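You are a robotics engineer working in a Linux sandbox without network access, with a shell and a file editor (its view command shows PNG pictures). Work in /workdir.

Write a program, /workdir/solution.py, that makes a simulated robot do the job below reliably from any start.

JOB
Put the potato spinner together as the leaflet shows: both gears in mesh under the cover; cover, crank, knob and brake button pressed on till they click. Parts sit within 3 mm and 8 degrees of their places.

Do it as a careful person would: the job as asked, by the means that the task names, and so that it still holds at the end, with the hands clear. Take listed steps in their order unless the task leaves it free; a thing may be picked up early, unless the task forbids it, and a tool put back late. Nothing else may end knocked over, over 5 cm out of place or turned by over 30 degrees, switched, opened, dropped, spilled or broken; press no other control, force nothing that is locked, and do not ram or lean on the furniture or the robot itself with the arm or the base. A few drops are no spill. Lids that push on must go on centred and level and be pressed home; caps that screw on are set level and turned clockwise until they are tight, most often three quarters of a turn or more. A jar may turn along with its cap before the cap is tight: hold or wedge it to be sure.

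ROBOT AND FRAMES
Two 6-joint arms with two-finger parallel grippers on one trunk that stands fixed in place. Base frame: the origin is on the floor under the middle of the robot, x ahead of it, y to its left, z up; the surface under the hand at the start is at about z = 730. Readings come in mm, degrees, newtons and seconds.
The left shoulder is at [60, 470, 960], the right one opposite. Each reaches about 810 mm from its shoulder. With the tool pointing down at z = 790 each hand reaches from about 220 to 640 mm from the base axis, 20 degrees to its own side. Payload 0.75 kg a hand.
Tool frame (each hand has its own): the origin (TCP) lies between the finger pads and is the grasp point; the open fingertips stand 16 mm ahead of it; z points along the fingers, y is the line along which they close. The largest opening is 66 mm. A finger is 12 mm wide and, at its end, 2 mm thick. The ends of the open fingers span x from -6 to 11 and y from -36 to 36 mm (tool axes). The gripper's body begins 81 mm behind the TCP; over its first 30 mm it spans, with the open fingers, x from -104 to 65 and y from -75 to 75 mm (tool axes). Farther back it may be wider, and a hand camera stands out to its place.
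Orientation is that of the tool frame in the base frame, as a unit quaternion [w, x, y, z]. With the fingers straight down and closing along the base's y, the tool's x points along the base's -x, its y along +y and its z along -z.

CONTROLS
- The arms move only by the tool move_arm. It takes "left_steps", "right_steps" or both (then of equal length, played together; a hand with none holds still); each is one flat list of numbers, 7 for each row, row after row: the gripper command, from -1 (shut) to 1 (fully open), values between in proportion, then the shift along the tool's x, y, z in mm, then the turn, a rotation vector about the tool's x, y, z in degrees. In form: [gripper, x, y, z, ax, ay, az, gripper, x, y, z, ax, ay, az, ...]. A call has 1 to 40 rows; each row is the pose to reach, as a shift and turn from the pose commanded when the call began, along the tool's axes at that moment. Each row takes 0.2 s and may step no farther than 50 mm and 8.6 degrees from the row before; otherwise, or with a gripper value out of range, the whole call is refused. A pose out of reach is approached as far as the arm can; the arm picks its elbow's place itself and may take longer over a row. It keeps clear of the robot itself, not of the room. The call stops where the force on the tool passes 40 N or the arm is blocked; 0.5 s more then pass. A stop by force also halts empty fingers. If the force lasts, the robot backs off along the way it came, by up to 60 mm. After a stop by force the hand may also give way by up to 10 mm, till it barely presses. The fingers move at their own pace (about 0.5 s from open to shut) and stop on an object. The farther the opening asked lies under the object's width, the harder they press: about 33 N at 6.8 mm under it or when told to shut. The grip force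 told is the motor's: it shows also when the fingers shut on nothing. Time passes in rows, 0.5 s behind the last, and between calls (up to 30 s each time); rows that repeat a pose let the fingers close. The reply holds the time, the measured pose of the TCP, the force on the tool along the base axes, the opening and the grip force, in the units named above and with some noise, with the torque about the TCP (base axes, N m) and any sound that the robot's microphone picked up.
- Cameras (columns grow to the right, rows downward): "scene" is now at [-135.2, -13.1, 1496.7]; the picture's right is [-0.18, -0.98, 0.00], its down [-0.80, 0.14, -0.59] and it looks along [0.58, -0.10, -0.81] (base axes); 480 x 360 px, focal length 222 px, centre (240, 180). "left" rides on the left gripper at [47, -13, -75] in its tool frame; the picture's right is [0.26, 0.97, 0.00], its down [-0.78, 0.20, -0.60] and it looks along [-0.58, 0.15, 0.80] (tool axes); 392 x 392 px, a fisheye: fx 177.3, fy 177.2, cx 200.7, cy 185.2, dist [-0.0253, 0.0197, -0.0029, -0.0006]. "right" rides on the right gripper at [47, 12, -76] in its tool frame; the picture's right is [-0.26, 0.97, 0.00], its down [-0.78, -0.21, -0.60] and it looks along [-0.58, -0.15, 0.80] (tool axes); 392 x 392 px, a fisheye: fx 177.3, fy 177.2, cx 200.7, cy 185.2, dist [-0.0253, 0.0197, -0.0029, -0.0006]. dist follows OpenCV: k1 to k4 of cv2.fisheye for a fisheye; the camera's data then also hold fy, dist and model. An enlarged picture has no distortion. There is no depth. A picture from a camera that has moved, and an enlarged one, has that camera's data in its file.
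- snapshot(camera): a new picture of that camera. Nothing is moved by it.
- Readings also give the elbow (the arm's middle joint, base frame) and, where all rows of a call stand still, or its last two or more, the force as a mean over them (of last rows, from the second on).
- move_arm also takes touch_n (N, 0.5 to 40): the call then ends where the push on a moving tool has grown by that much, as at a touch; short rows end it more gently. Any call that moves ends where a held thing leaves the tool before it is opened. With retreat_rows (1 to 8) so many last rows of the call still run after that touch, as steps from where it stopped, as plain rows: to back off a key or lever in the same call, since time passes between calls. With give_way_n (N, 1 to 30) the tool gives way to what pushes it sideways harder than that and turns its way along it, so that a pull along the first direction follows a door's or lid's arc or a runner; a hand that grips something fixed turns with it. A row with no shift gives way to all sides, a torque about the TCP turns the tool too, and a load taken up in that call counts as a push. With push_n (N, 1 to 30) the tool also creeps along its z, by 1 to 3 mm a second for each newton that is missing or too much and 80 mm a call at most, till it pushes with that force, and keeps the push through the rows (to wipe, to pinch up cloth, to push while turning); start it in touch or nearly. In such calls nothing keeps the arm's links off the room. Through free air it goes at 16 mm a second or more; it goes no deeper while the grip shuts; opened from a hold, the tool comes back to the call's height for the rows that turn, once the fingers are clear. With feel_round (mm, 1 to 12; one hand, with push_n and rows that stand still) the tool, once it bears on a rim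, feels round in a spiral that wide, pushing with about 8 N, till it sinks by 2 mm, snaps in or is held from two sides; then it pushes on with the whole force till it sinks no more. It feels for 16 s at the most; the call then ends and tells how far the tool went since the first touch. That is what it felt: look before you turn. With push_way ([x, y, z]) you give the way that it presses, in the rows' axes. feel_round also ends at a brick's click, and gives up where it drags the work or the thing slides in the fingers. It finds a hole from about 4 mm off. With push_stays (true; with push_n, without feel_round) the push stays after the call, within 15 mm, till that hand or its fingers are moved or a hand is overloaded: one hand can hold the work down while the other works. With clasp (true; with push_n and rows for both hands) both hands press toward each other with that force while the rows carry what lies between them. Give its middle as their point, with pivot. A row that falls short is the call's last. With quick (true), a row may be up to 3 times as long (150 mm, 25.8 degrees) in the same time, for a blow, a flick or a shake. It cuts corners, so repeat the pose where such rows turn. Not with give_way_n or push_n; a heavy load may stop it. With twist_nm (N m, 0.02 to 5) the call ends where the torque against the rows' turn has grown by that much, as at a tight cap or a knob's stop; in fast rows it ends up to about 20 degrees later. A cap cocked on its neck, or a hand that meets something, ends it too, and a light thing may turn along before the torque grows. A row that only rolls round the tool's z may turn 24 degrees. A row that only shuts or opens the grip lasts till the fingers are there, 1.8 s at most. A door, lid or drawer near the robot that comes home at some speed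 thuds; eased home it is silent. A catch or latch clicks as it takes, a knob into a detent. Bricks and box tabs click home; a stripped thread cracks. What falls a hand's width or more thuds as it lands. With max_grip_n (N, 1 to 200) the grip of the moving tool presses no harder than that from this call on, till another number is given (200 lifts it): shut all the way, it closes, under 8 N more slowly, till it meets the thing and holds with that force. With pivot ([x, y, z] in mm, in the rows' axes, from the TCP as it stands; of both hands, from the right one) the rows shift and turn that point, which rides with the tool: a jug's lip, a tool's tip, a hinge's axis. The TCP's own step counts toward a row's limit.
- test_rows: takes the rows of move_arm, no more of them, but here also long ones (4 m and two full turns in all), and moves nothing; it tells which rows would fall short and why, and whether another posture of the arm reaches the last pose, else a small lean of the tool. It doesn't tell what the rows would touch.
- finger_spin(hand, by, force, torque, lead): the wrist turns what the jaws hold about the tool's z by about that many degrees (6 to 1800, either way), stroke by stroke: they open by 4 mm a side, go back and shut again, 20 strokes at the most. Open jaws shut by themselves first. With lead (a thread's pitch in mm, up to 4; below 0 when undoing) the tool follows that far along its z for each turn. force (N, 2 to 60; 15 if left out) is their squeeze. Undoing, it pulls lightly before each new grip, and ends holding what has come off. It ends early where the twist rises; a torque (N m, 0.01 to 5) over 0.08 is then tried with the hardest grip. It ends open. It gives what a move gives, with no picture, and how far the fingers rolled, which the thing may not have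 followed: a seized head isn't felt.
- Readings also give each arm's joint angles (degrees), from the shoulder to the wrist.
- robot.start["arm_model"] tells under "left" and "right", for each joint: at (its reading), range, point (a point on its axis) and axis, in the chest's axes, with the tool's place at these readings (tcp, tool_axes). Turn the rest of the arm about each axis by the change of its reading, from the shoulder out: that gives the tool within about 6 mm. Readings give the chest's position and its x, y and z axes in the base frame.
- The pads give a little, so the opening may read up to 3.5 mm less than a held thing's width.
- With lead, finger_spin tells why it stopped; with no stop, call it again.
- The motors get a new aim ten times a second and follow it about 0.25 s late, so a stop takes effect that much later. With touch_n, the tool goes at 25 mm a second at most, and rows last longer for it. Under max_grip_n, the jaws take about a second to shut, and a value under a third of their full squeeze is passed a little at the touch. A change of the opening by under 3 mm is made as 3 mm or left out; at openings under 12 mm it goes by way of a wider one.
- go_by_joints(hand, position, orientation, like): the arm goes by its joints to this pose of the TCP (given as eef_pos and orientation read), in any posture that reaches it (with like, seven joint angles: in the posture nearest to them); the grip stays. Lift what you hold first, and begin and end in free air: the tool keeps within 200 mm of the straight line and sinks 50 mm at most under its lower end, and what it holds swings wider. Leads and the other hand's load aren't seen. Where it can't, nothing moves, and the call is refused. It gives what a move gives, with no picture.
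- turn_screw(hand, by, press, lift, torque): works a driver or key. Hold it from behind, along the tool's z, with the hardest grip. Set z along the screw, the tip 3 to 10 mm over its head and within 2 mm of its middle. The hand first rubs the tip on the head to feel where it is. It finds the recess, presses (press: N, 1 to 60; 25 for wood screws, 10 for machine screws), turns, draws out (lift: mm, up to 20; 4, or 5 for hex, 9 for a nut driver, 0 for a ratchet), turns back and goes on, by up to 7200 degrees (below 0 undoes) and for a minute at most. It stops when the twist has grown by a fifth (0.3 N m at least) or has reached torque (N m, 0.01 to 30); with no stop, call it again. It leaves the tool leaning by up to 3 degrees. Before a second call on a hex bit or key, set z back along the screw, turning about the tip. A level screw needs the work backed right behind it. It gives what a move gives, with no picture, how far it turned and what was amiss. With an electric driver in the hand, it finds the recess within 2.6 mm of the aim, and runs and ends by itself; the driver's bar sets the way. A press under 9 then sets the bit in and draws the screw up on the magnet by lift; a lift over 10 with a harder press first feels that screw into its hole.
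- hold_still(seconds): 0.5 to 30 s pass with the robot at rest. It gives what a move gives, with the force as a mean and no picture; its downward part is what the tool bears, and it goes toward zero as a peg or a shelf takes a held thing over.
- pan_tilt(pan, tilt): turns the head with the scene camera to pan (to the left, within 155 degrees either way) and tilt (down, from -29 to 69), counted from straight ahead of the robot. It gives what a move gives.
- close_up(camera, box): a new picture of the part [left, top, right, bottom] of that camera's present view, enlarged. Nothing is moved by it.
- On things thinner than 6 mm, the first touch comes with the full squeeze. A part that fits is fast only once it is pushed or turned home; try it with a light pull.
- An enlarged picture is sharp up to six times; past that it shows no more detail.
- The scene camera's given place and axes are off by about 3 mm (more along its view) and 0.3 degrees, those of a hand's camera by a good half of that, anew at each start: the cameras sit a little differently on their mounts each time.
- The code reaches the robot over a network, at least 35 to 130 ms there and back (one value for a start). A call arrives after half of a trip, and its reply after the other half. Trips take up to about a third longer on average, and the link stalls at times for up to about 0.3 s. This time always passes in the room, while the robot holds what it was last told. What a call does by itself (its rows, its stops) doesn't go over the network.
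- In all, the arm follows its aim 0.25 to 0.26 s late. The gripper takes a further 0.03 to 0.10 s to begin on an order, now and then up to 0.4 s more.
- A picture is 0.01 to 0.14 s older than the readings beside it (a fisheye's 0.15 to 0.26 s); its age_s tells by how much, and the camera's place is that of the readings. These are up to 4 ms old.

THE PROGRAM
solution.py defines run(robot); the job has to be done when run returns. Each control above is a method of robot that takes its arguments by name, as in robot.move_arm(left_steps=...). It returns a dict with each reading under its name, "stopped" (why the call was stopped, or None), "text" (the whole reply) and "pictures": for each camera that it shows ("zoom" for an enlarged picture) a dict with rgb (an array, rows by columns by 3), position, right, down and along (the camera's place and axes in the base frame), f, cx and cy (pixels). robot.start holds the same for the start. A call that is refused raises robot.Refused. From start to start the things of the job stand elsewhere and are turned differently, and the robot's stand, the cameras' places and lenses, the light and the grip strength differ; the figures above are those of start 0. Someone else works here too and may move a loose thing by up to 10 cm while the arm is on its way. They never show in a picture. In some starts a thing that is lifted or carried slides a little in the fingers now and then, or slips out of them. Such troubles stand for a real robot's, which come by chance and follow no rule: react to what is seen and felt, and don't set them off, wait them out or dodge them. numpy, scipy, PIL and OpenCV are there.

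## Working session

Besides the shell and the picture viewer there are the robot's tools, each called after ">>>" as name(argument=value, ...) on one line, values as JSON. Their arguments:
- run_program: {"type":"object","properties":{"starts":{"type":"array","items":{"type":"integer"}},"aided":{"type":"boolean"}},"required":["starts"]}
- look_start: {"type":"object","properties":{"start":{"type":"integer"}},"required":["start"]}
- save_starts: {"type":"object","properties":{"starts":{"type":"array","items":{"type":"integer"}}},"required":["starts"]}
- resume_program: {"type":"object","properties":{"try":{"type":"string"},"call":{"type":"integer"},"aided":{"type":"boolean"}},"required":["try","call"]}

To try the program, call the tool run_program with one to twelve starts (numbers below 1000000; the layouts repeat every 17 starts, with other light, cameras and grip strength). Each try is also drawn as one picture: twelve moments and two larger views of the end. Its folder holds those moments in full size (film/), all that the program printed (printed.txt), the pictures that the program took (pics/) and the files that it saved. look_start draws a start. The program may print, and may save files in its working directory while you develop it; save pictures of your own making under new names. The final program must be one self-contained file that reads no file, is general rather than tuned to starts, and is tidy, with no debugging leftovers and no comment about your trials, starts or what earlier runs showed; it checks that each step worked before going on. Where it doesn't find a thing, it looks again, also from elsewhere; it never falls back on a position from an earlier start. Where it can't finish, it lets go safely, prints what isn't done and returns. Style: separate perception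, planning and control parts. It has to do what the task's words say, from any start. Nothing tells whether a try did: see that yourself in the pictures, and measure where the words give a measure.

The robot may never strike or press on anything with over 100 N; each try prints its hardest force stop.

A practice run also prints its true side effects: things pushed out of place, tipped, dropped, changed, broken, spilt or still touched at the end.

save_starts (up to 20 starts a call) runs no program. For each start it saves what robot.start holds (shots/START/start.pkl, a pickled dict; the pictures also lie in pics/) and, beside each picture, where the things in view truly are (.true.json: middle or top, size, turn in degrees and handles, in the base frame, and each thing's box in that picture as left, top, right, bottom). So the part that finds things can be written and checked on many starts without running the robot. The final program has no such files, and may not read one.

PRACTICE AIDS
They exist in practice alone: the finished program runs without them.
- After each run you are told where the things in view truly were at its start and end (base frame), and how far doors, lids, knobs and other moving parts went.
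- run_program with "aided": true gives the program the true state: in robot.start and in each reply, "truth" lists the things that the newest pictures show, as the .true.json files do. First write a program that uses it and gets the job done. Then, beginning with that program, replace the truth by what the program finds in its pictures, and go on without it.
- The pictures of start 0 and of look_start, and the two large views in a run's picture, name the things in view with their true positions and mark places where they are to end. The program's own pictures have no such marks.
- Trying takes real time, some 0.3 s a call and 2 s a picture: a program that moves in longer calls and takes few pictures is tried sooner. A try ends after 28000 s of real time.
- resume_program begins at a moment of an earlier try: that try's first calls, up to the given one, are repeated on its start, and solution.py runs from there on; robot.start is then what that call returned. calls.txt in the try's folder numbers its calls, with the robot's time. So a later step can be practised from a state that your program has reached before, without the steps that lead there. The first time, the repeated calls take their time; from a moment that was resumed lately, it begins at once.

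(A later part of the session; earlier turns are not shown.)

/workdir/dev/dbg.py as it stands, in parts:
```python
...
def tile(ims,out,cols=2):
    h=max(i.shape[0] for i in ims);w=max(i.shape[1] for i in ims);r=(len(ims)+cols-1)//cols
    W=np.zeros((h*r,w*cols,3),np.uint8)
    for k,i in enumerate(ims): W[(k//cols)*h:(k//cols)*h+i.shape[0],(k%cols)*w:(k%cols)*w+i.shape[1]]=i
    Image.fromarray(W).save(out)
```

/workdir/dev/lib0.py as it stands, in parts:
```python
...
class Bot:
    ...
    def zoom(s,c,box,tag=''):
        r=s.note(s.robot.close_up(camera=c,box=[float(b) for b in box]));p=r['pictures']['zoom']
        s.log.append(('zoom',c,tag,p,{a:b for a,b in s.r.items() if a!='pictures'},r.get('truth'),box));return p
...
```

```bash
cd /workdir && cat src/g_sight.py src/h_arm.py dev/rec.py dev/hooks.py dev/vs.py dev/dbg.py dev/models1.py dev/maps.py solution.py
```

```text
from c_fit import *
from d_parts import *
from scipy.optimize import least_squares
import hooks as dev  # dev
# ============================================================================
# Perception: cameras, and finding the parts in their pictures
# ============================================================================

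HUES = {"red": (357, 14), "orange": (26, 13), "yellow": (48, 12), "teal": (170, 20)}


def coloured(view, colour):
    """The pixels that may show a part of this colour."""
    hue, saturation, value = np.moveaxis(cv2.cvtColor(cv2.GaussianBlur(view.rgb, (0, 0), 0.8).astype(np.float32) / 255,
                                                      cv2.COLOR_RGB2HSV), -1, 0)
    light = np.percentile(value, 75)
    if colour == "black":
        return value < 0.62 * light
    if colour == "white":
        return (saturation < 0.25) & (value > 0.4 * light)
    centre, spread = HUES[colour]
    return (np.abs(wrap(hue - centre)) < spread) & (saturation > 0.4) & (value > 0.15 * light)


def slid(view, shape, frame, pixels, level):
    """The pose moved by so many pixels, on its level or else at its distance."""
    middle = apply(frame, shape.middle)
    target = view.project(middle) + pixels
    moved = view.on_level(target, middle[2]) if level else view.eye + view.rays(target) * length(middle - view.eye)
    return shift(*(moved - middle)) @ frame


def search(view, shape, guesses, radius, prior, others=(), level=True, tries=4):
    """The best fit of a shape within `radius` mm of some guessed poses."""
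    scale = view.scale_at(apply(guesses[0], shape.middle))
    factor = min(1.0, (26 + shape.radius / 3) / (shape.radius * scale))
    coarse = view.shrunk(factor)
    ranked = sorted(((*slide(coarse, shape, guess, radius * scale * factor + 1, others, 2.5), guess) for guess in guesses),
                    key=lambda entry: -entry[0])
    fits = []
    for _, pixels, guess in ranked[:tries]:
        guess = slid(coarse, shape, guess, pixels, level)
        rough = Fit([coarse], shape, guess, prior, others, reach=4).frame
        fits.append(Fit([view], shape, rough, prior, others, reach=max(4.0, 1.5 / factor), expected=guess))
    return max(fits, key=lambda fit: fit.score)


class Camera:
    def __init__(self, robot, name):
        self.robot, self.name = robot, name
        self.lens = View(robot.start["pictures"][name])

    def view(self, picture):
        return View(picture)

    def aimed(self):
        return self.lens

    def snapshot(self):
        self.lens = self.view(self.robot.snapshot(camera=self.name)["pictures"][self.name])
        return self.lens

    def close_up(self, points, margin):
        """A picture of these points and of `margin` mm round them, as much enlarged as they allow."""
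        lens = self.aimed()
        pixels, pad = lens.project(points), margin * lens.scale_at(np.mean(points, axis=0))
        low, high = pixels.min(axis=0) - pad, pixels.max(axis=0) + pad
        share = max(np.max((high - low) / lens.size), 1 / 6)
        if share > 0.62:
            return self.snapshot()
        half = lens.size * share / 2
        centre = np.clip((low + high) / 2, half, lens.size - half)
        box = [float(value) for value in (*(centre - half), *(centre + half))]
        return self.view(self.robot.close_up(camera=self.name, box=box)["pictures"]["zoom"])


class HandCamera(Camera):
    """Also learns, from things that it sees standing on the table, how far its arm's joints and its own mount are off."""

    SPREAD = np.array([1.5, 1.0, 1.0, 2.5, 2.0, 2.0, 1.5, 1.5, 1.5, 0.2, 0.2, 0.2])
    UNEXPLAINED = np.diag(np.square([0.8, 0.8, 0.8, 0.25, 0.25, 0.25]))

    def __init__(self, robot, arm):
        super().__init__(robot, arm.side)
        self.arm, self.given = arm, inverse(arm.reading) @ self.lens.frame
        self.errors, self.anchors, self.sightings = np.zeros(12), [], []

    def mounted(self, errors):
        return nudged(self.given, errors[6:])

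    @property
    def frame(self):
        return self.arm.tool @ self.mounted(self.errors)

    def view(self, picture):
        view = View(picture, self.frame @ inverse(self.arm.reading @ self.given) @ camera_frame(picture))
        view.blockers = [(finger_shape(self.arm.gap, 2.0), self.arm.tool)]
        return view

    def aimed(self):
        self.lens.frame = self.frame
        return self.lens

    def learn(self, fit, anchor, spread):
        """Takes in the fit of a thing that stands within `spread` mm of the pose `anchor`. Returns the world's correction."""
        known = [index for index, (other, _) in enumerate(self.anchors) if other is anchor]
        if not known:
            self.anchors.append((anchor, spread))
        before = self.frame
        weight = np.linalg.cholesky(np.linalg.inv(np.linalg.inv(fit.information) + self.UNEXPLAINED)).T
        self.sightings.append((known[0] if known else len(self.anchors) - 1, self.arm.joints, inverse(before) @ fit.frame, weight))
        start = np.r_[self.errors, np.zeros(3 * len(self.anchors))]
        self.errors = least_squares(self._misfit, start, diff_step=1e-4, x_scale=1.0, max_nfev=12).x[:12]
        self.arm.offsets = self.errors[:6]
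        return self.frame @ inverse(before)

    def _misfit(self, unknowns):
        errors, moves = unknowns[:12], unknowns[12:].reshape(-1, 3)
        index, joints, seen, weights = map(np.array, zip(*self.sightings))
        found = self.arm.linkage.tool(joints + errors[:6]) @ self.mounted(errors) @ seen
        anchors, spreads = map(np.array, zip(*self.anchors))
        expected = Rotation.from_rotvec(np.radians(moves[index, 2:] * UP)).as_matrix() @ anchors[index, :3, :3]
        turned = np.degrees(Rotation.from_matrix(found[:, :3, :3] @ np.swapaxes(expected, 1, 2)).as_rotvec())
        miss = np.einsum("nij,nj->ni", weights, np.c_[found[:, :3, 3] - anchors[index, :3, 3] - moves[index] * [1, 1, 0], turned])
        miss /= (1 + np.sum(miss ** 2, axis=1, keepdims=True) / 60) ** 0.25
        return np.r_[miss.ravel(), errors / self.SPREAD, (moves[:, :2] / spreads[:, None]).ravel(), moves[:, 2] / 90]
from e_linkage import *
from d_parts import *
import hooks as dev  # dev
# ============================================================================
# Control: one arm
# ============================================================================

WAIST_PLAY = 0.2


class Arm:
    """Moves one arm. Its joints read a little off (`offsets`) and stick, so that they trail their aim (`lag`)."""

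    def __init__(self, robot, side):
        self.robot, self.side = robot, side
        self.linkage = Linkage(robot.start, side)
        self.offsets, self.lag, self.opening = np.zeros(6), np.zeros(6), WIDEST
        self.read(robot.start)

    def read(self, reply):
        w, x, y, z = reply[self.side + "_orientation"]
        self.reading = pose(reply[self.side + "_eef_pos"], Rotation.from_quat([x, y, z, w]).as_matrix())
        self.joints = self.linkage.joints(self.reading)
        self.force = np.array(reply.get(self.side + "_mean force", reply[self.side + "_contact_force"]))
        self.gap = reply[self.side + "_finger_gap"]
        self.reply = reply

    @property
    def tool(self):
        return self.linkage.tool(self.joints + self.offsets)

    def way_to(self, tool):
        """The change of the joints that takes the tool to a pose."""
        return self.linkage.joints(tool) - self.offsets - self.joints

    def send(self, changes, rests=1, **options):
        """One call, whose rows change the joints' aim by so much. Tells whether it ran to its end."""
        before, aim = self.joints, self.joints + self.lag
        steps = inverse(self.linkage.tool(aim)) @ self.linkage.tool(aim + np.array([*changes, *[changes[-1]] * rests]))
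        rows = [[2 * self.opening / WIDEST - 1, *step[:3, 3], *rotation_vector(step)] for step in steps]
        self.read(self.robot.move_arm(**{self.side + "_steps": [float(value) for value in np.ravel(rows)]}, **options))
        self.lag = np.zeros(6) if self.reply["stopped"] else self.lag + changes[-1] + before - self.joints
        dev.moved(self)  # dev
        return not self.reply["stopped"]

    def grip(self, opening):
        self.opening = float(np.clip(opening, 0, WIDEST))
        self.send([np.zeros(6)], rests=3)

    def follow(self, path):
        """Moves smoothly through a list of true joint angles."""
        path = np.array([self.joints, *(np.array(path) - self.offsets)])
        dense = np.concatenate([np.linspace(a, b, 12, endpoint=False) for a, b in zip(path, path[1:])] + [path[-1:]])
        tools = self.linkage.tool(dense)
        steps = np.array([difference(b, a) for a, b in zip(tools, tools[1:])])
        effort = np.max([np.linalg.norm(steps[:, :3], axis=1) / 28, np.linalg.norm(steps[:, 3:], axis=1) / 5,
                         np.abs(np.diff(dense, axis=0)).max(axis=1) / 7], axis=0)
        spent = np.r_[0, np.cumsum(effort + 1e-9)]
        count = int(np.ceil(spent[-1])) + 1
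        share = np.linspace(0, 1, count + 1)[1:]
        share -= 0.5 * np.sin(2 * np.pi * share) / (2 * np.pi)
        rows = np.column_stack([np.interp(share * spent[-1], spent, column) for column in dense.T])
        origin = path[0]
        for first in range(0, count, 20):
            chunk = rows[first:first + 20]
            if not self.send(chunk - origin, rests=int(first + 20 >= count)):
                return False
            origin = chunk[-1]
        self.lag = np.clip(self.lag, -1, 1)
        return True

    def straight(self, tool):
        """Moves along a straight line."""
        start, step = self.tool, difference(tool, self.tool)
        return self.follow([self.linkage.joints(nudged(start, step * share)) for share in (0.25, 0.5, 0.75, 1)])

    def correct(self, tool, drop=0.0):
        """One small step: most of the way to a pose, and `drop` mm down."""
        way = self.way_to(tool)
        change = 0.7 * way + self.way_to(shift(z=-drop) @ tool) - way
        self.lag[0] = np.clip(self.lag[0], -WAIST_PLAY, WAIST_PLAY)
        if abs(way[0]) > 0.025:
            change[0] += np.sign(way[0]) * WAIST_PLAY - self.lag[0]
        count = int(np.ceil(max(np.abs(change).max() / 2, drop / 8, 1)))
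        return self.send([change * (row + 1) / count for row in range(count)])

    def lower(self, tool, tolerance=0.6, resistance=12.0):
        """Comes down the vertical line to a pose. Tells whether it got there without meeting anything."""
        for _ in range(40):
            miss = difference(tool, self.tool)
            height, aside = -miss[2], length(miss[:2]) + length(miss[3:]) / 3
            if height < 0.8 and aside < 1.5 * tolerance:
                return True
            drop = min(height, max(2.0, height / 2.5)) if aside < tolerance + height / 5 else 0.0
            if not self.correct(shift(z=max(height, 0)) @ tool, max(drop, 0)) or self.force[2] > resistance:
                return False
        return True

    def push(self, drop):
        """Lowers the aim, whatever the tool does."""
        aim = self.joints + self.lag
        return self.send([self.linkage.joints(shift(z=-drop) @ self.linkage.tool(aim)) - aim], rests=2)
import pickle,sys,builtins,numpy as np
sys.path[:0]=['/workdir/src','/workdir/dev']
np.set_printoptions(precision=2,suppress=True,linewidth=190)
class Rec:
    "records every call"
    def __init__(s,robot):
        s._r=robot;s.start=robot.start;s.Refused=robot.Refused;s.log=[];s.truth={};s._note(robot.start)
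    def _note(s,r):
        for t in r.get('truth') or []: s.truth[t['name']]=t
    def __getattr__(s,n):
        if n.startswith('_'): raise AttributeError(n)
        f=getattr(s._r,n)
        def g(**k):
            r=f(**k);s.log.append((n,k,r));s._note(r);return r
        return g
    def save(s): pickle.dump(dict(start=s.start,log=s.log),open('log.pkl','wb'))
_out=None
def P(*a):
    global _out
    if _out is None:_out=open('out.txt','w')
    print(*a,file=_out,flush=True)
import sys,re,numpy as np,cv2
from rec import P
verbose=False;count=0;base=0
def moved(arm):
    r=arm.reply;extra=[l for l in r['text'].split('\n') if not re.match(r'(time_s|left[_ ]|right[_ ]|chest|head pan|truth)',l)]
    if verbose: P('   ',len(arm.robot.log)+base,arm.side[0],arm.tool[:3,3].round(1),'F',arm.force.round(0),'gap',arm.gap,'lag',arm.lag.round(1),*extra)
    elif extra: P('   ',len(arm.robot.log)+base,arm.side[0],*extra)
def note(*a): P(*a)
def show(label,view,*items):
    global count
    from dbg import draw,Image
    count+=1
    Image.fromarray(draw(view,list(items),1.3,label='%d %s'%(count,label),rot=bool(view.blockers))).save('v%03d.jpg'%count,quality=90)
    return 'v%d'%count
from dbg import *
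import glob
d=sorted(glob.glob('/workdir/runs/%s*'%sys.argv[1]))[-1];ids=[]
for a in sys.argv[2:]:
    ids+=list(range(int(a.split('-')[0]),int(a.split('-')[-1])+1))
ims=[np.array(Image.open(f)) for f in ['%s/v%03d.jpg'%(d,i) for i in ids] if glob.glob(f)]
if len(ims)>6: ims=[cv2.resize(i,None,fx=.75,fy=.75,interpolation=cv2.INTER_AREA) for i in ims]
tile(ims,'/workdir/pics/a.png',4 if len(ims)>6 else min(3,len(ims)))
import sys; sys.path[:0]=['/workdir/src','/workdir/dev']
from c_fit import *
import pickle
from PIL import Image
np.set_printoptions(precision=2,suppress=True,linewidth=170)
def draw(view,items,scale=2,crop=None,label='',rot=False):
    im=cv2.resize(view.rgb,None,fx=scale,fy=scale,interpolation=cv2.INTER_CUBIC)
    cols=[(255,0,255),(0,255,0),(255,255,0),(0,128,255),(255,0,0),(255,255,255)]
    for i,(s,T) in enumerate(items):
        c=Contour(view,s,T,[x for j,x in enumerate(items) if j!=i],spacing=3,most=3000)
        for p in c.pixels:
            q=(p+.5)*scale-.5
            cv2.circle(im,(int(q[0]*16),int(q[1]*16)),12,cols[i%6],-1,cv2.LINE_AA,4)
    if crop is not None: im=im[int(crop[1]*scale):int(crop[3]*scale),int(crop[0]*scale):int(crop[2]*scale)]
    if rot: im=im[::-1,::-1]
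    im=np.ascontiguousarray(im)
    if label: cv2.putText(im,label,(4,14),0,.45,(255,255,0),1,cv2.LINE_AA)
    return im
def tile(ims,out,cols=2):
    h=max(i.shape[0] for i in ims);w=max(i.shape[1] for i in ims);r=(len(ims)+cols-1)//cols
    W=np.zeros((h*r,w*cols,3),np.uint8)
    for k,i in enumerate(ims): W[(k//cols)*h:(k//cols)*h+i.shape[0],(k%cols)*w:(k%cols)*w+i.shape[1]]=i
    Image.fromarray(W).save(out)
from models0 import *
P1={k:dict(v) for k,v in P0.items()}
P1['large gear'].update(r0=27.1,w0=1.9,w1=1.65,w2=.63,h=10,hr=10,hz=21,sq=6,sz=32,sq2=4.6,top=34,ph=7.5)
P1['small gear'].update(r0=12.1,w0=1.85,w1=1.75,w2=.65,h=10,hr=10,top=16,sq=4.25)
P1['gear cover'].update(r=23.7,d=45.6,hole=10.8)
P1['spinner crank'].update(h=15,w=7.6,a1=11,r=9,d=46,pr=3.8,pz=26.8,pr2=2.7)
P1['brake button'].update(r=9,z1=11,z2=22,r3=9)
P1['spinner lid'].update(t=2.1,cr=11.5,ch=3,hole=6.4,d=45.7,br=11.7,bh=3.3,pr=3.85,pz=20,sx=-12,sy=-61.6,sr=12.7,si=9.4,sh=9.5,hx=-56.5,hw=5.6,hl=24.5,hh=25.5)
P1['spinner basket'].update(z=75,ri=77.5,cr=12,cz=78,nr=6.3,nz=90,sq=4.1)
P1['spinner bowl'].update(br=15,f0=65,f1=76.4,b0=4,b1=8.5,pz=15.4,top=19.5)
def tpose(t):
    n=t['name'];T=pose([t['centre'][0],t['centre'][1],730])@turn(z=t['yaw'])
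    if n=='gear cover':T=T@shift(15.4)
    if n=='spinner crank':T=T@shift(-21)
    if n=='spinner lid':T=T@shift(z=12)
    if n=='crank knob':T=T@shift(z=13)@turn(y=-84)@shift(z=-17)
    return T
def combine(items): return Shape(*[apply(T,l) for s,T in items for l in s.lofts])
def finger_blockers(tool,gap):
    out=[]
    for sg in (1,-1):
        rings=[np.c_[oblong(hx,hy)+[cx,sg*(gap/2+hy-2)],np.full(4,z)] for hx,hy,cx,z in [(0,0,0,-90),(45,25,0,-90),(10,5,2,19),(0,0,2,19)]]
        out.append((Shape(rings),tool))
    return out
from dbg import *
import json,glob
def truth(n):
    d={}
    for f in sorted(glob.glob('/workdir/shots/%d/pics/000_*.true.json'%n)):
        for t in json.load(open(f))['things']: d[t['name']]=t
    return d
if __name__=='__main__':
    ims=[]
    for n in range(17):
        d=truth(n);im=np.full((260,440,3),255,np.uint8);s=.36
        px=lambda x,y:(int(200-y*s),int(255-(x-150)*s))
        for sy in (470,-470):
            for D in (560,630,700): cv2.circle(im,px(60,sy),int(D*s),(200,200,255) if sy>0 else (255,200,200),1,cv2.LINE_AA)
        cv2.line(im,px(200,600),px(200,-700),(0,0,0),1)
        for k,t in d.items():
            c=t['centre'];a=np.radians(t['yaw']);u=np.array([np.cos(a),np.sin(a)])
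            col={'large gear':(255,120,0),'small gear':(200,200,0),'gear cover':(0,160,140),'crank knob':(0,160,140),'brake button':(255,0,0),'spinner crank':(0,0,0)}.get(k,(90,90,90))
            if k in('gear cover','spinner crank') or not(k.startswith('spinner') or k.endswith('gear') or k in('crank knob','brake button')):
                sz=t['size'];hx,hy=(sz[0]/2,sz[1]/2) if t['tilt']<45 else (sz[2]/2,sz[0]/2)
                P=[px(*(np.array(c[:2])+u*hx*i+np.array([-u[1],u[0]])*hy*j)) for i,j in((1,1),(1,-1),(-1,-1),(-1,1))]
                cv2.polylines(im,[np.array(P)],True,col,1,cv2.LINE_AA)
            else: cv2.circle(im,px(*c[:2]),int(t['size'][0]/2*s),col,1,cv2.LINE_AA)
            if k in('gear cover','spinner crank','crank knob','spinner lid'): cv2.line(im,px(*c[:2]),px(*(np.array(c[:2])+u*50)),col,1,cv2.LINE_AA)
        cv2.putText(im,str(n),(4,14),0,.5,(0,0,0));cv2.rectangle(im,(0,0),(439,259),(0,0,0));ims.append(im)
        print(n,' '.join('%s(%d,%d,%d)'%(k.split()[-1][:4] if 'gear' not in k[4:] else k[:5],*t['centre'][:2],t['yaw']) for k,t in d.items()))
    tile(ims,'/workdir/pics/a.png',4)
import sys; sys.path.insert(0,'/workdir/dev')
from rec import *
from h_arm import *
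def run(robot):
    R=Rec(robot);DOWN=turn(y=180);a=Arm(R,'left');out={}
    def mv(d,n=1,rests=1):
        T=a.linkage.tool(a.joints+a.lag);q=a.joints+a.lag
        a.send([a.linkage.joints(shift(*(np.array(d)*(i+1)/n))@T)-q for i in range(n)],rests=rests)
    for name,p,az,tilt in (('far',(480,40,900),-45,20),('near',(400,130,900),-45,0),('far2',(530,0,900),-45,38)):
        T=shift(*p)@turn(z=az)@turn(y=-tilt)@DOWN;F=turn(z=-az)
        a.follow([a.linkage.joints(shift(z=60)@T),a.linkage.joints(T)])
        E=lambda:np.r_[F[:3,:3]@difference(a.tool,T)[:3],F[:3,:3]@difference(a.tool,T)[3:]]
        o=[]
        for i in range(10):
            mv([0,0,30],3,0);mv([0,0,-30],4);o.append(E())
        P(name,'repeat mean',np.mean(o,0),'sd',np.std(o,0))
        for st in (1,2,4):
            mv([0,0,50],3,0);mv([0,0,-20],4);o=[]
            for i in range(14):mv([0,0,-st]);o.append(E()+[0,0,st*i,0,0,0])
            mv([0,0,-30+14*st],4)
            o=np.array(o);P(name,st,'sd',o.std(0),'diff sd',np.diff(o,axis=0).std(0));P('   r',o[:,0]);P('   t',o[:,1]);P('   z',o[:,2])
    R.save()
```

View /workdir/start0/pics/000_scene.png

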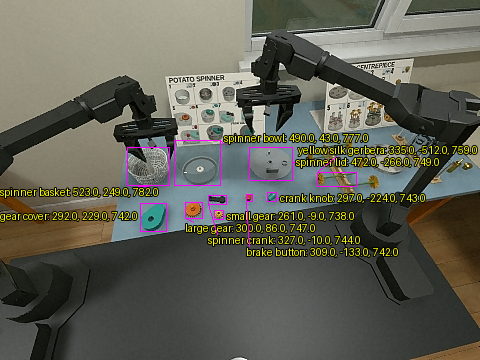

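```bash
cd /workdir/dev && python maps.py && cat ../shots/0/pics/000_scene.true.json | head -60 && ls ../pics ../runs/005_start0/pics | head -80
```

```text
0 bowl(490,43,-91) bask(523,249,83) lid(472,-266,-7) small(261,-9,25) large(300,86,-168) cove(292,229,146) cran(327,-10,74) knob(297,-224,121) butt(309,-133,-158) gerb(335,-512,106)
1 bowl(471,127,-173) bask(466,387,-101) lid(415,-139,107) small(221,50,173) large(269,260,61) cove(247,430,-96) cran(254,-166,90) knob(282,84,-81) butt(236,-77,115) gerb(390,-422,-74) rest(390,-392,-90) leaf(691,171,-91)
2 bowl(487,12,0) bask(461,254,-123) lid(505,-208,-89) small(247,311,-74) large(286,47,-72) cove(273,198,-80) cran(350,-137,-7) knob(271,-62,61) butt(311,-398,68) gerb(280,-572,-74) rest(390,-542,-90) leaf(720,21,-88)
3 bowl(452,112,102) bask(487,378,125) lid(462,-144,-96) small(247,-98,-44) large(273,96,93) cove(231,267,86) cran(310,-76,109) knob(321,-231,-9) butt(305,246,177) gerb(445,-412,106) leaf(715,68,-91) rest(390,-442,-90)
4 bowl(449,-75,-64) bask(463,185,-162) lid(435,-322,178) small(273,-161,72) large(269,7,-157) cove(271,213,167) cran(287,-270,127) knob(243,-68,174) butt(270,-347,46) gerb(500,-622,-74) rest(390,-592,-90) leaf(705,-9,-91)
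5 bowl(596,103,-89) bask(615,367,-10) lid(654,-156,-90) small(414,-150,76) large(406,105,157) cove(454,336,100) cran(490,-65,-153) knob(510,-258,-93) butt(497,-162,-177) gerb(430,-472,-74) rest(540,-442,-90)
6 bowl(489,73,-88) bask(503,301,-119) lid(490,-191,1) small(346,8,3) large(340,145,82) cove(312,270,-73) cran(339,-58,152) knob(342,-184,-58) butt(310,-270,133) gerb(550,-472,-74) rest(440,-442,-90) leaf(775,50,-84)
7 bowl(578,76,-86) bask(573,362,-93) lid(540,-177,-168) small(569,219,133) large(422,133,-178) cove(374,268,130) cran(334,-143,-52) knob(348,55,-95) butt(304,166,21) gerb(545,-412,106)
8 bowl(505,115,-104) bask(520,369,6) lid(596,-163,-88) small(273,110,-77) large(304,196,-96) cove(324,307,87) cran(412,-183,-66) knob(428,-37,-75) butt(298,29,136) gerb(385,-412,106)
9 bowl(507,53,-19) bask(542,287,-88) lid(531,-196,-91) small(314,-341,-12) large(313,159,-49) cove(320,302,-151) cran(341,-154,-105) knob(348,42,100) butt(362,-277,-96) gerb(495,-462,106) rest(440,-492,-90)
10 bowl(586,109,85) bask(566,357,178) lid(540,-123,93) small(342,-143,-140) large(421,238,-109) cove(373,374,136) cran(438,92,-71) knob(379,87,53) butt(381,19,7) gerb(435,-412,106)
11 bowl(473,72,-92) bask(515,314,-133) lid(473,-140,-92) small(321,-181,8) large(313,115,143) cove(305,332,-44) cran(298,-53,154) knob(328,-241,8) butt(544,-337,-100) gerb(495,-462,106) rest(440,-492,-90)
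12 bowl(494,43,-16) bask(541,292,-173) lid(547,-232,-11) small(250,91,13) large(273,229,-75) cove(280,346,-150) cran(316,-205,37) knob(316,7,-144) butt(306,114,27) gerb(495,-462,106)
13 bowl(572,-8,-83) bask(555,221,-102) lid(577,-226,93) small(420,16,101) large(378,100,-89) cove(367,256,18) cran(382,-116,78) knob(379,-286,174) butt(395,-357,-48) gerb(545,-512,106)
14 bowl(558,82,-128) bask(591,338,-161) lid(593,-210,-100) small(443,-162,-163) large(352,92,41) cove(382,290,169) cran(425,-290,-5) knob(410,-79,179) butt(328,-65,-50) gerb(545,-462,106)
15 bowl(495,50,110) bask(520,350,-180) lid(536,-234,13) small(314,-64,12) large(304,132,-92) cove(341,298,163) cran(306,30,141) knob(279,-195,-142) butt(377,-140,-9) gerb(495,-462,106) rest(440,-492,-90)
16 bowl(541,146,165) bask(571,362,-88) lid(552,-106,-76) small(377,-76,10) large(366,232,-93) cove(405,395,78) cran(341,-5,23) knob(343,-180,74) butt(384,118,-162) gerb(545,-362,106)
{"time_s": 0.0, "things": [{"name": "spinner bowl", "centre": [490.0, 43.0, 777.0], "size": [184.0, 184.0, 94.0], "yaw": -91.0, "tilt": 0, "foot_top_z": [730.0, 824.0], "box": [174, 140, 220, 185]}, {"name": "spinner basket", "centre": [523.0, 249.0, 782.0], "size": [160.0, 160.0, 104.0], "yaw": 83.0, "tilt": 0, "foot_top_z": [730.0, 834.0], "box": [127, 147, 169, 185]}, {"name": "spinner lid", "centre": [472.0, -266.0, 749.0], "size": [190.0, 190.0, 38.0], "yaw": -7.0, "tilt": 0, "foot_top_z": [730.0, 768.0], "box": [249, 147, 292, 180]}, {"name": "small gear", "centre": [261.0, -9.0, 738.0], "size": [34.0, 34.0, 16.0], "yaw": 25.0, "tilt": 0, "foot_top_z": [730.0, 746.0], "box": [214, 210, 223, 219]}, {"name": "large gear", "centre": [300.0, 86.0, 747.0], "size": [64.0, 64.0, 34.0], "yaw": -168.0, "tilt": 0, "foot_top_z": [730.0, 764.0], "box":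 [185, 202, 202, 218]}, {"name": "gear cover", "centre": [292.0, 229.0, 742.0], "size": [108.0, 77.0, 24.0], "yaw": 146.0, "tilt": 0, "foot_top_z": [730.0, 754.0], "box": [140, 203, 166, 231]}, {"name": "spinner crank", "centre": [327.0, -10.0, 744.0], "size": [68.0, 26.0, 28.0], "yaw": 74.0, "tilt": 0, "foot_top_z": [730.0, 758.0], "box": [208, 195, 226, 204]}, {"name": "crank knob", "centre": [297.0, -224.0, 743.0], "size": [27.0, 27.0, 34.0], "yaw": 121.0, "tilt": 84, "foot_top_z": [727.0, 758.0], "box": [267, 192, 276, 201]}, {"name": "brake button", "centre": [309.0, -133.0, 742.0], "size": [24.0, 24.0, 24.0], "yaw": -158.0, "tilt": 0, "foot_top_z": [730.0, 754.0], "box": [246, 194, 252, 201]}, {"name": "yellow silk gerbera", "centre": [335.0, -512.0, 759.0], "size": [57.0, 60.0, 164.0], "yaw": 106.0, "tilt": 90, "foot_top_z": [730.0, 787.0], "box": [317, 172, 356, 186]}]}../pics:
a.png
b.png
sheet0.png
sheet9.png

../runs/005_start0/pics:
000_left.json
000_left.png
000_right.json
000_right.png
000_scene.json
000_scene.png
003_left.json
003_left.png
004_zoom.json
004_zoom.png
007_zoom.json
007_zoom.png
010_left.json
010_left.png
011_zoom.json
011_zoom.png
014_zoom.json
014_zoom.png
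017_zoom.json
017_zoom.png
021_zoom.json
021_zoom.png
024_left.json
024_left.png
025_zoom.json
025_zoom.png
028_zoom.json
028_zoom.png
031_left.json
031_left.png
032_zoom.json
032_zoom.png
034_zoom.json
034_zoom.png
038_right.json
038_right.png
039_zoom.json
039_zoom.png
042_zoom.json
042_zoom.png
044_zoom.json
044_zoom.png
048_right.json
048_right.png
049_zoom.json
049_zoom.png
051_zoom.json
051_zoom.png
055_right.json
055_right.png
056_zoom.json
056_zoom.png
058_right.json
058_right.png
059_zoom.json
059_zoom.png
061_zoom.json
061_zoom.png
```

View /workdir/pics/a.png

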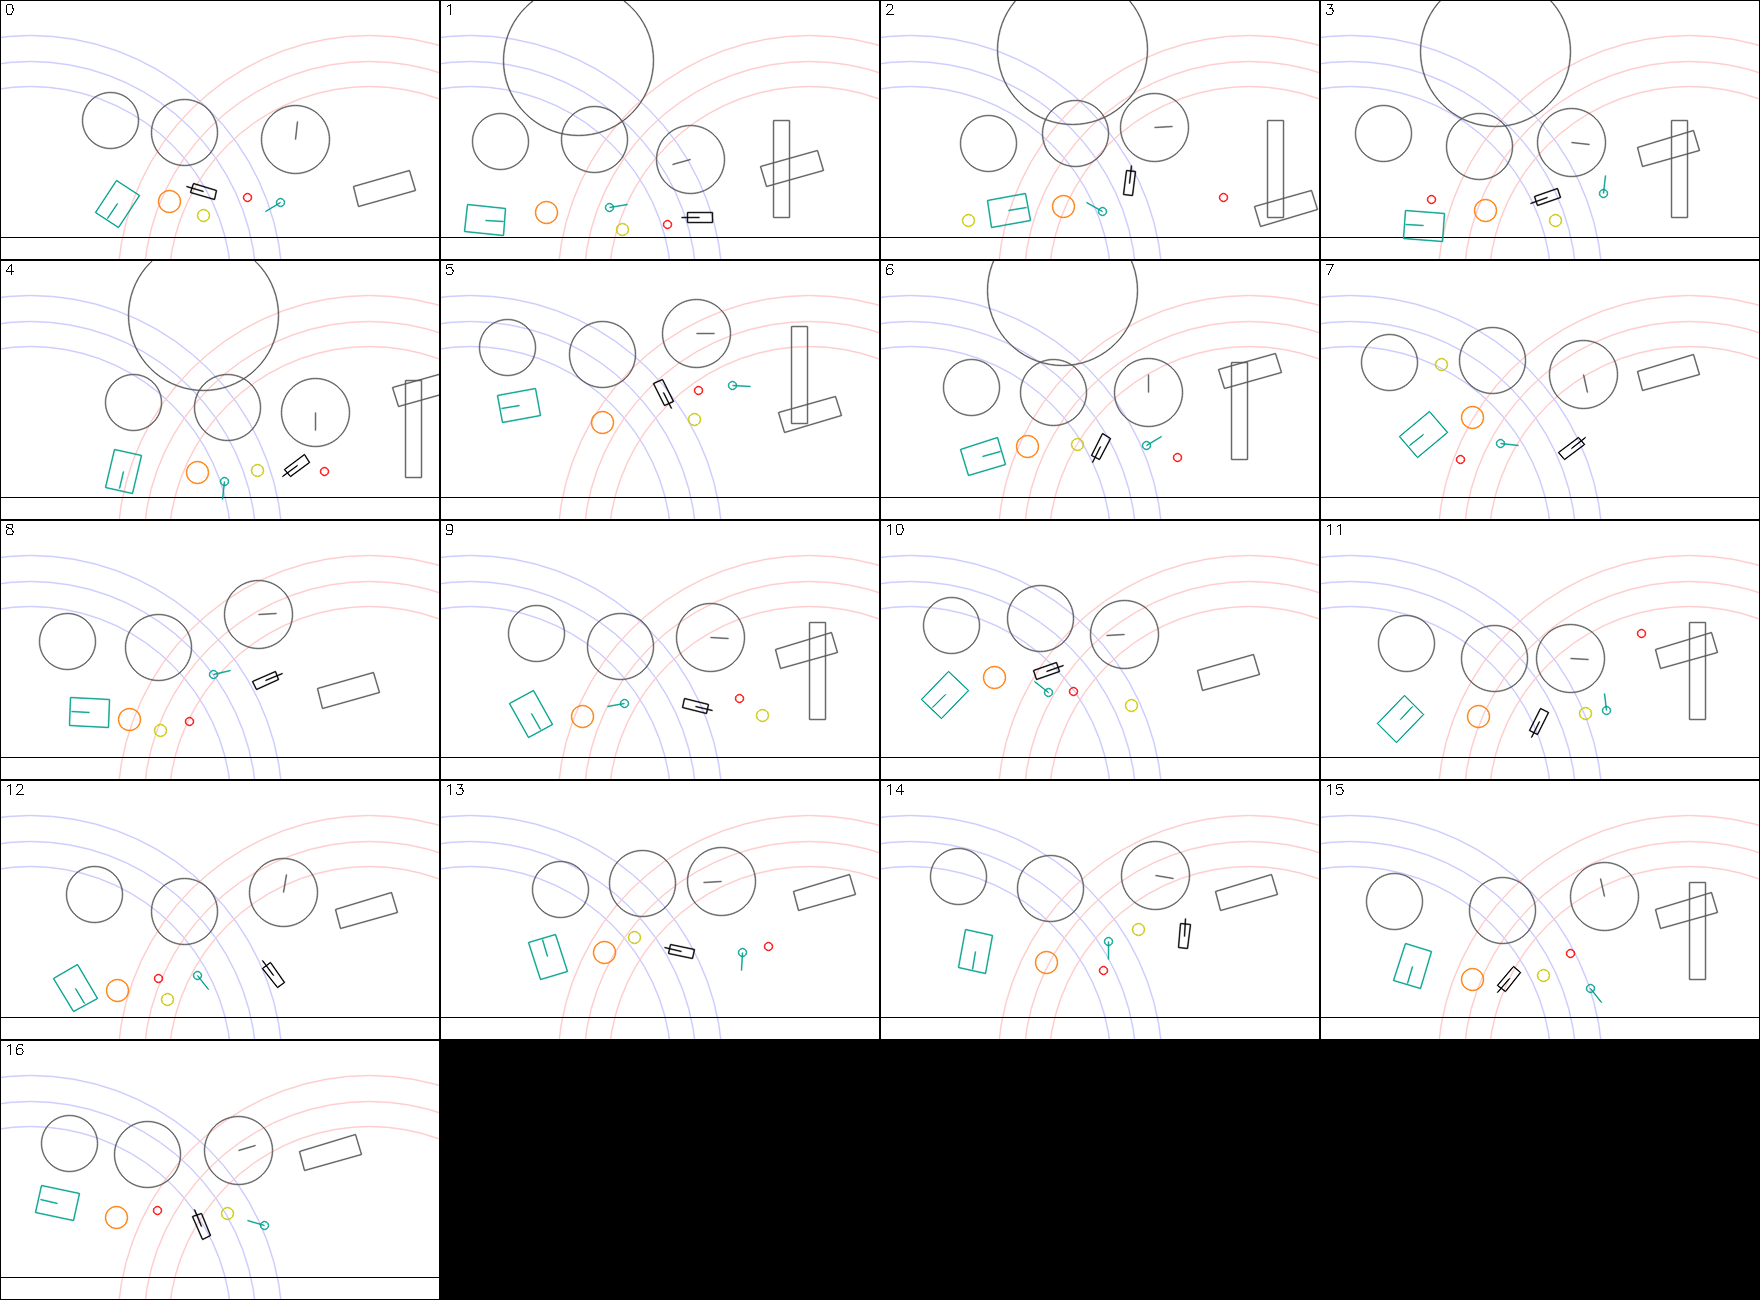

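```bash
cd /workdir && ls runs/003_start1/pics runs/004_start1/pics runs/007_start0/pics runs/008_start0/pics | grep -v json | tr '\n' ' '; cd dev; python - <<'E'
from dbg import *
import glob
fs=sorted(glob.glob('/workdir/runs/004_start1/pics/*zoom.png'))[:12]
print(fs)
tile([cv2.resize(np.array(Image.open(f).convert('RGB')),(480,400)) for f in fs],'/workdir/pics/a.png',4)
fs=sorted(glob.glob('/workdir/runs/005_start0/pics/*zoom.png'))[:24:2]
tile([np.array(Image.open(f).convert('RGB'))[::-1,::-1] for f in fs],'/workdir/pics/b.png',4)
E
```

```text
runs/003_start1/pics: 000_left.png 000_right.png 000_scene.png 003_scene.png  runs/004_start1/pics: 000_left.png 000_right.png 000_scene.png 003_scene.png 004_zoom.png 005_zoom.png 006_zoom.png 007_zoom.png 008_zoom.png 009_zoom.png 010_zoom.png 011_zoom.png 012_zoom.png 013_zoom.png 014_zoom.png 015_zoom.png  runs/007_start0/pics: 000_left.png 000_right.png 000_scene.png  runs/008_start0/pics: 000_left.png 000_right.png 000_scene.png 003_scene.png 006_zoom.png 007_zoom.png 011_zoom.png 015_zoom.png 020_left.png 021_zoom.png 024_left.png 025_zoom.png 029_left.png 030_zoom.png 034_zoom.png 035_zoom.png 039_zoom.png 042_zoom.png 046_zoom.png 049_zoom.png 054_zoom.png 055_zoom.png 058_zoom.png 059_zoom.png 066_zoom.png 069_zoom.png 070_zoom.png 074_zoom.png 075_zoom.png 078_zoom.png 079_zoom.png 084_zoom.png 088_zoom.png 091_zoom.png 096_zoom.png 100_zoom.png 103_zoom.png 107_zoom.png ['/workdir/runs/004_start1/pics/004_zoom.png', '/workdir/runs/004_start1/pics/005_zoom.png', '/workdir/runs/004_start1/pics/006_zoom.png', '/workdir/runs/004_start1/pics/007_zoom.png', '/workdir/runs/004_start1/pics/008_zoom.png', '/workdir/runs/004_start1/pics/009_zoom.png', '/workdir/runs/004_start1/pics/010_zoom.png', '/workdir/runs/004_start1/pics/011_zoom.png',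 '/workdir/runs/004_start1/pics/012_zoom.png', '/workdir/runs/004_start1/pics/013_zoom.png', '/workdir/runs/004_start1/pics/014_zoom.png', '/workdir/runs/004_start1/pics/015_zoom.png']
```

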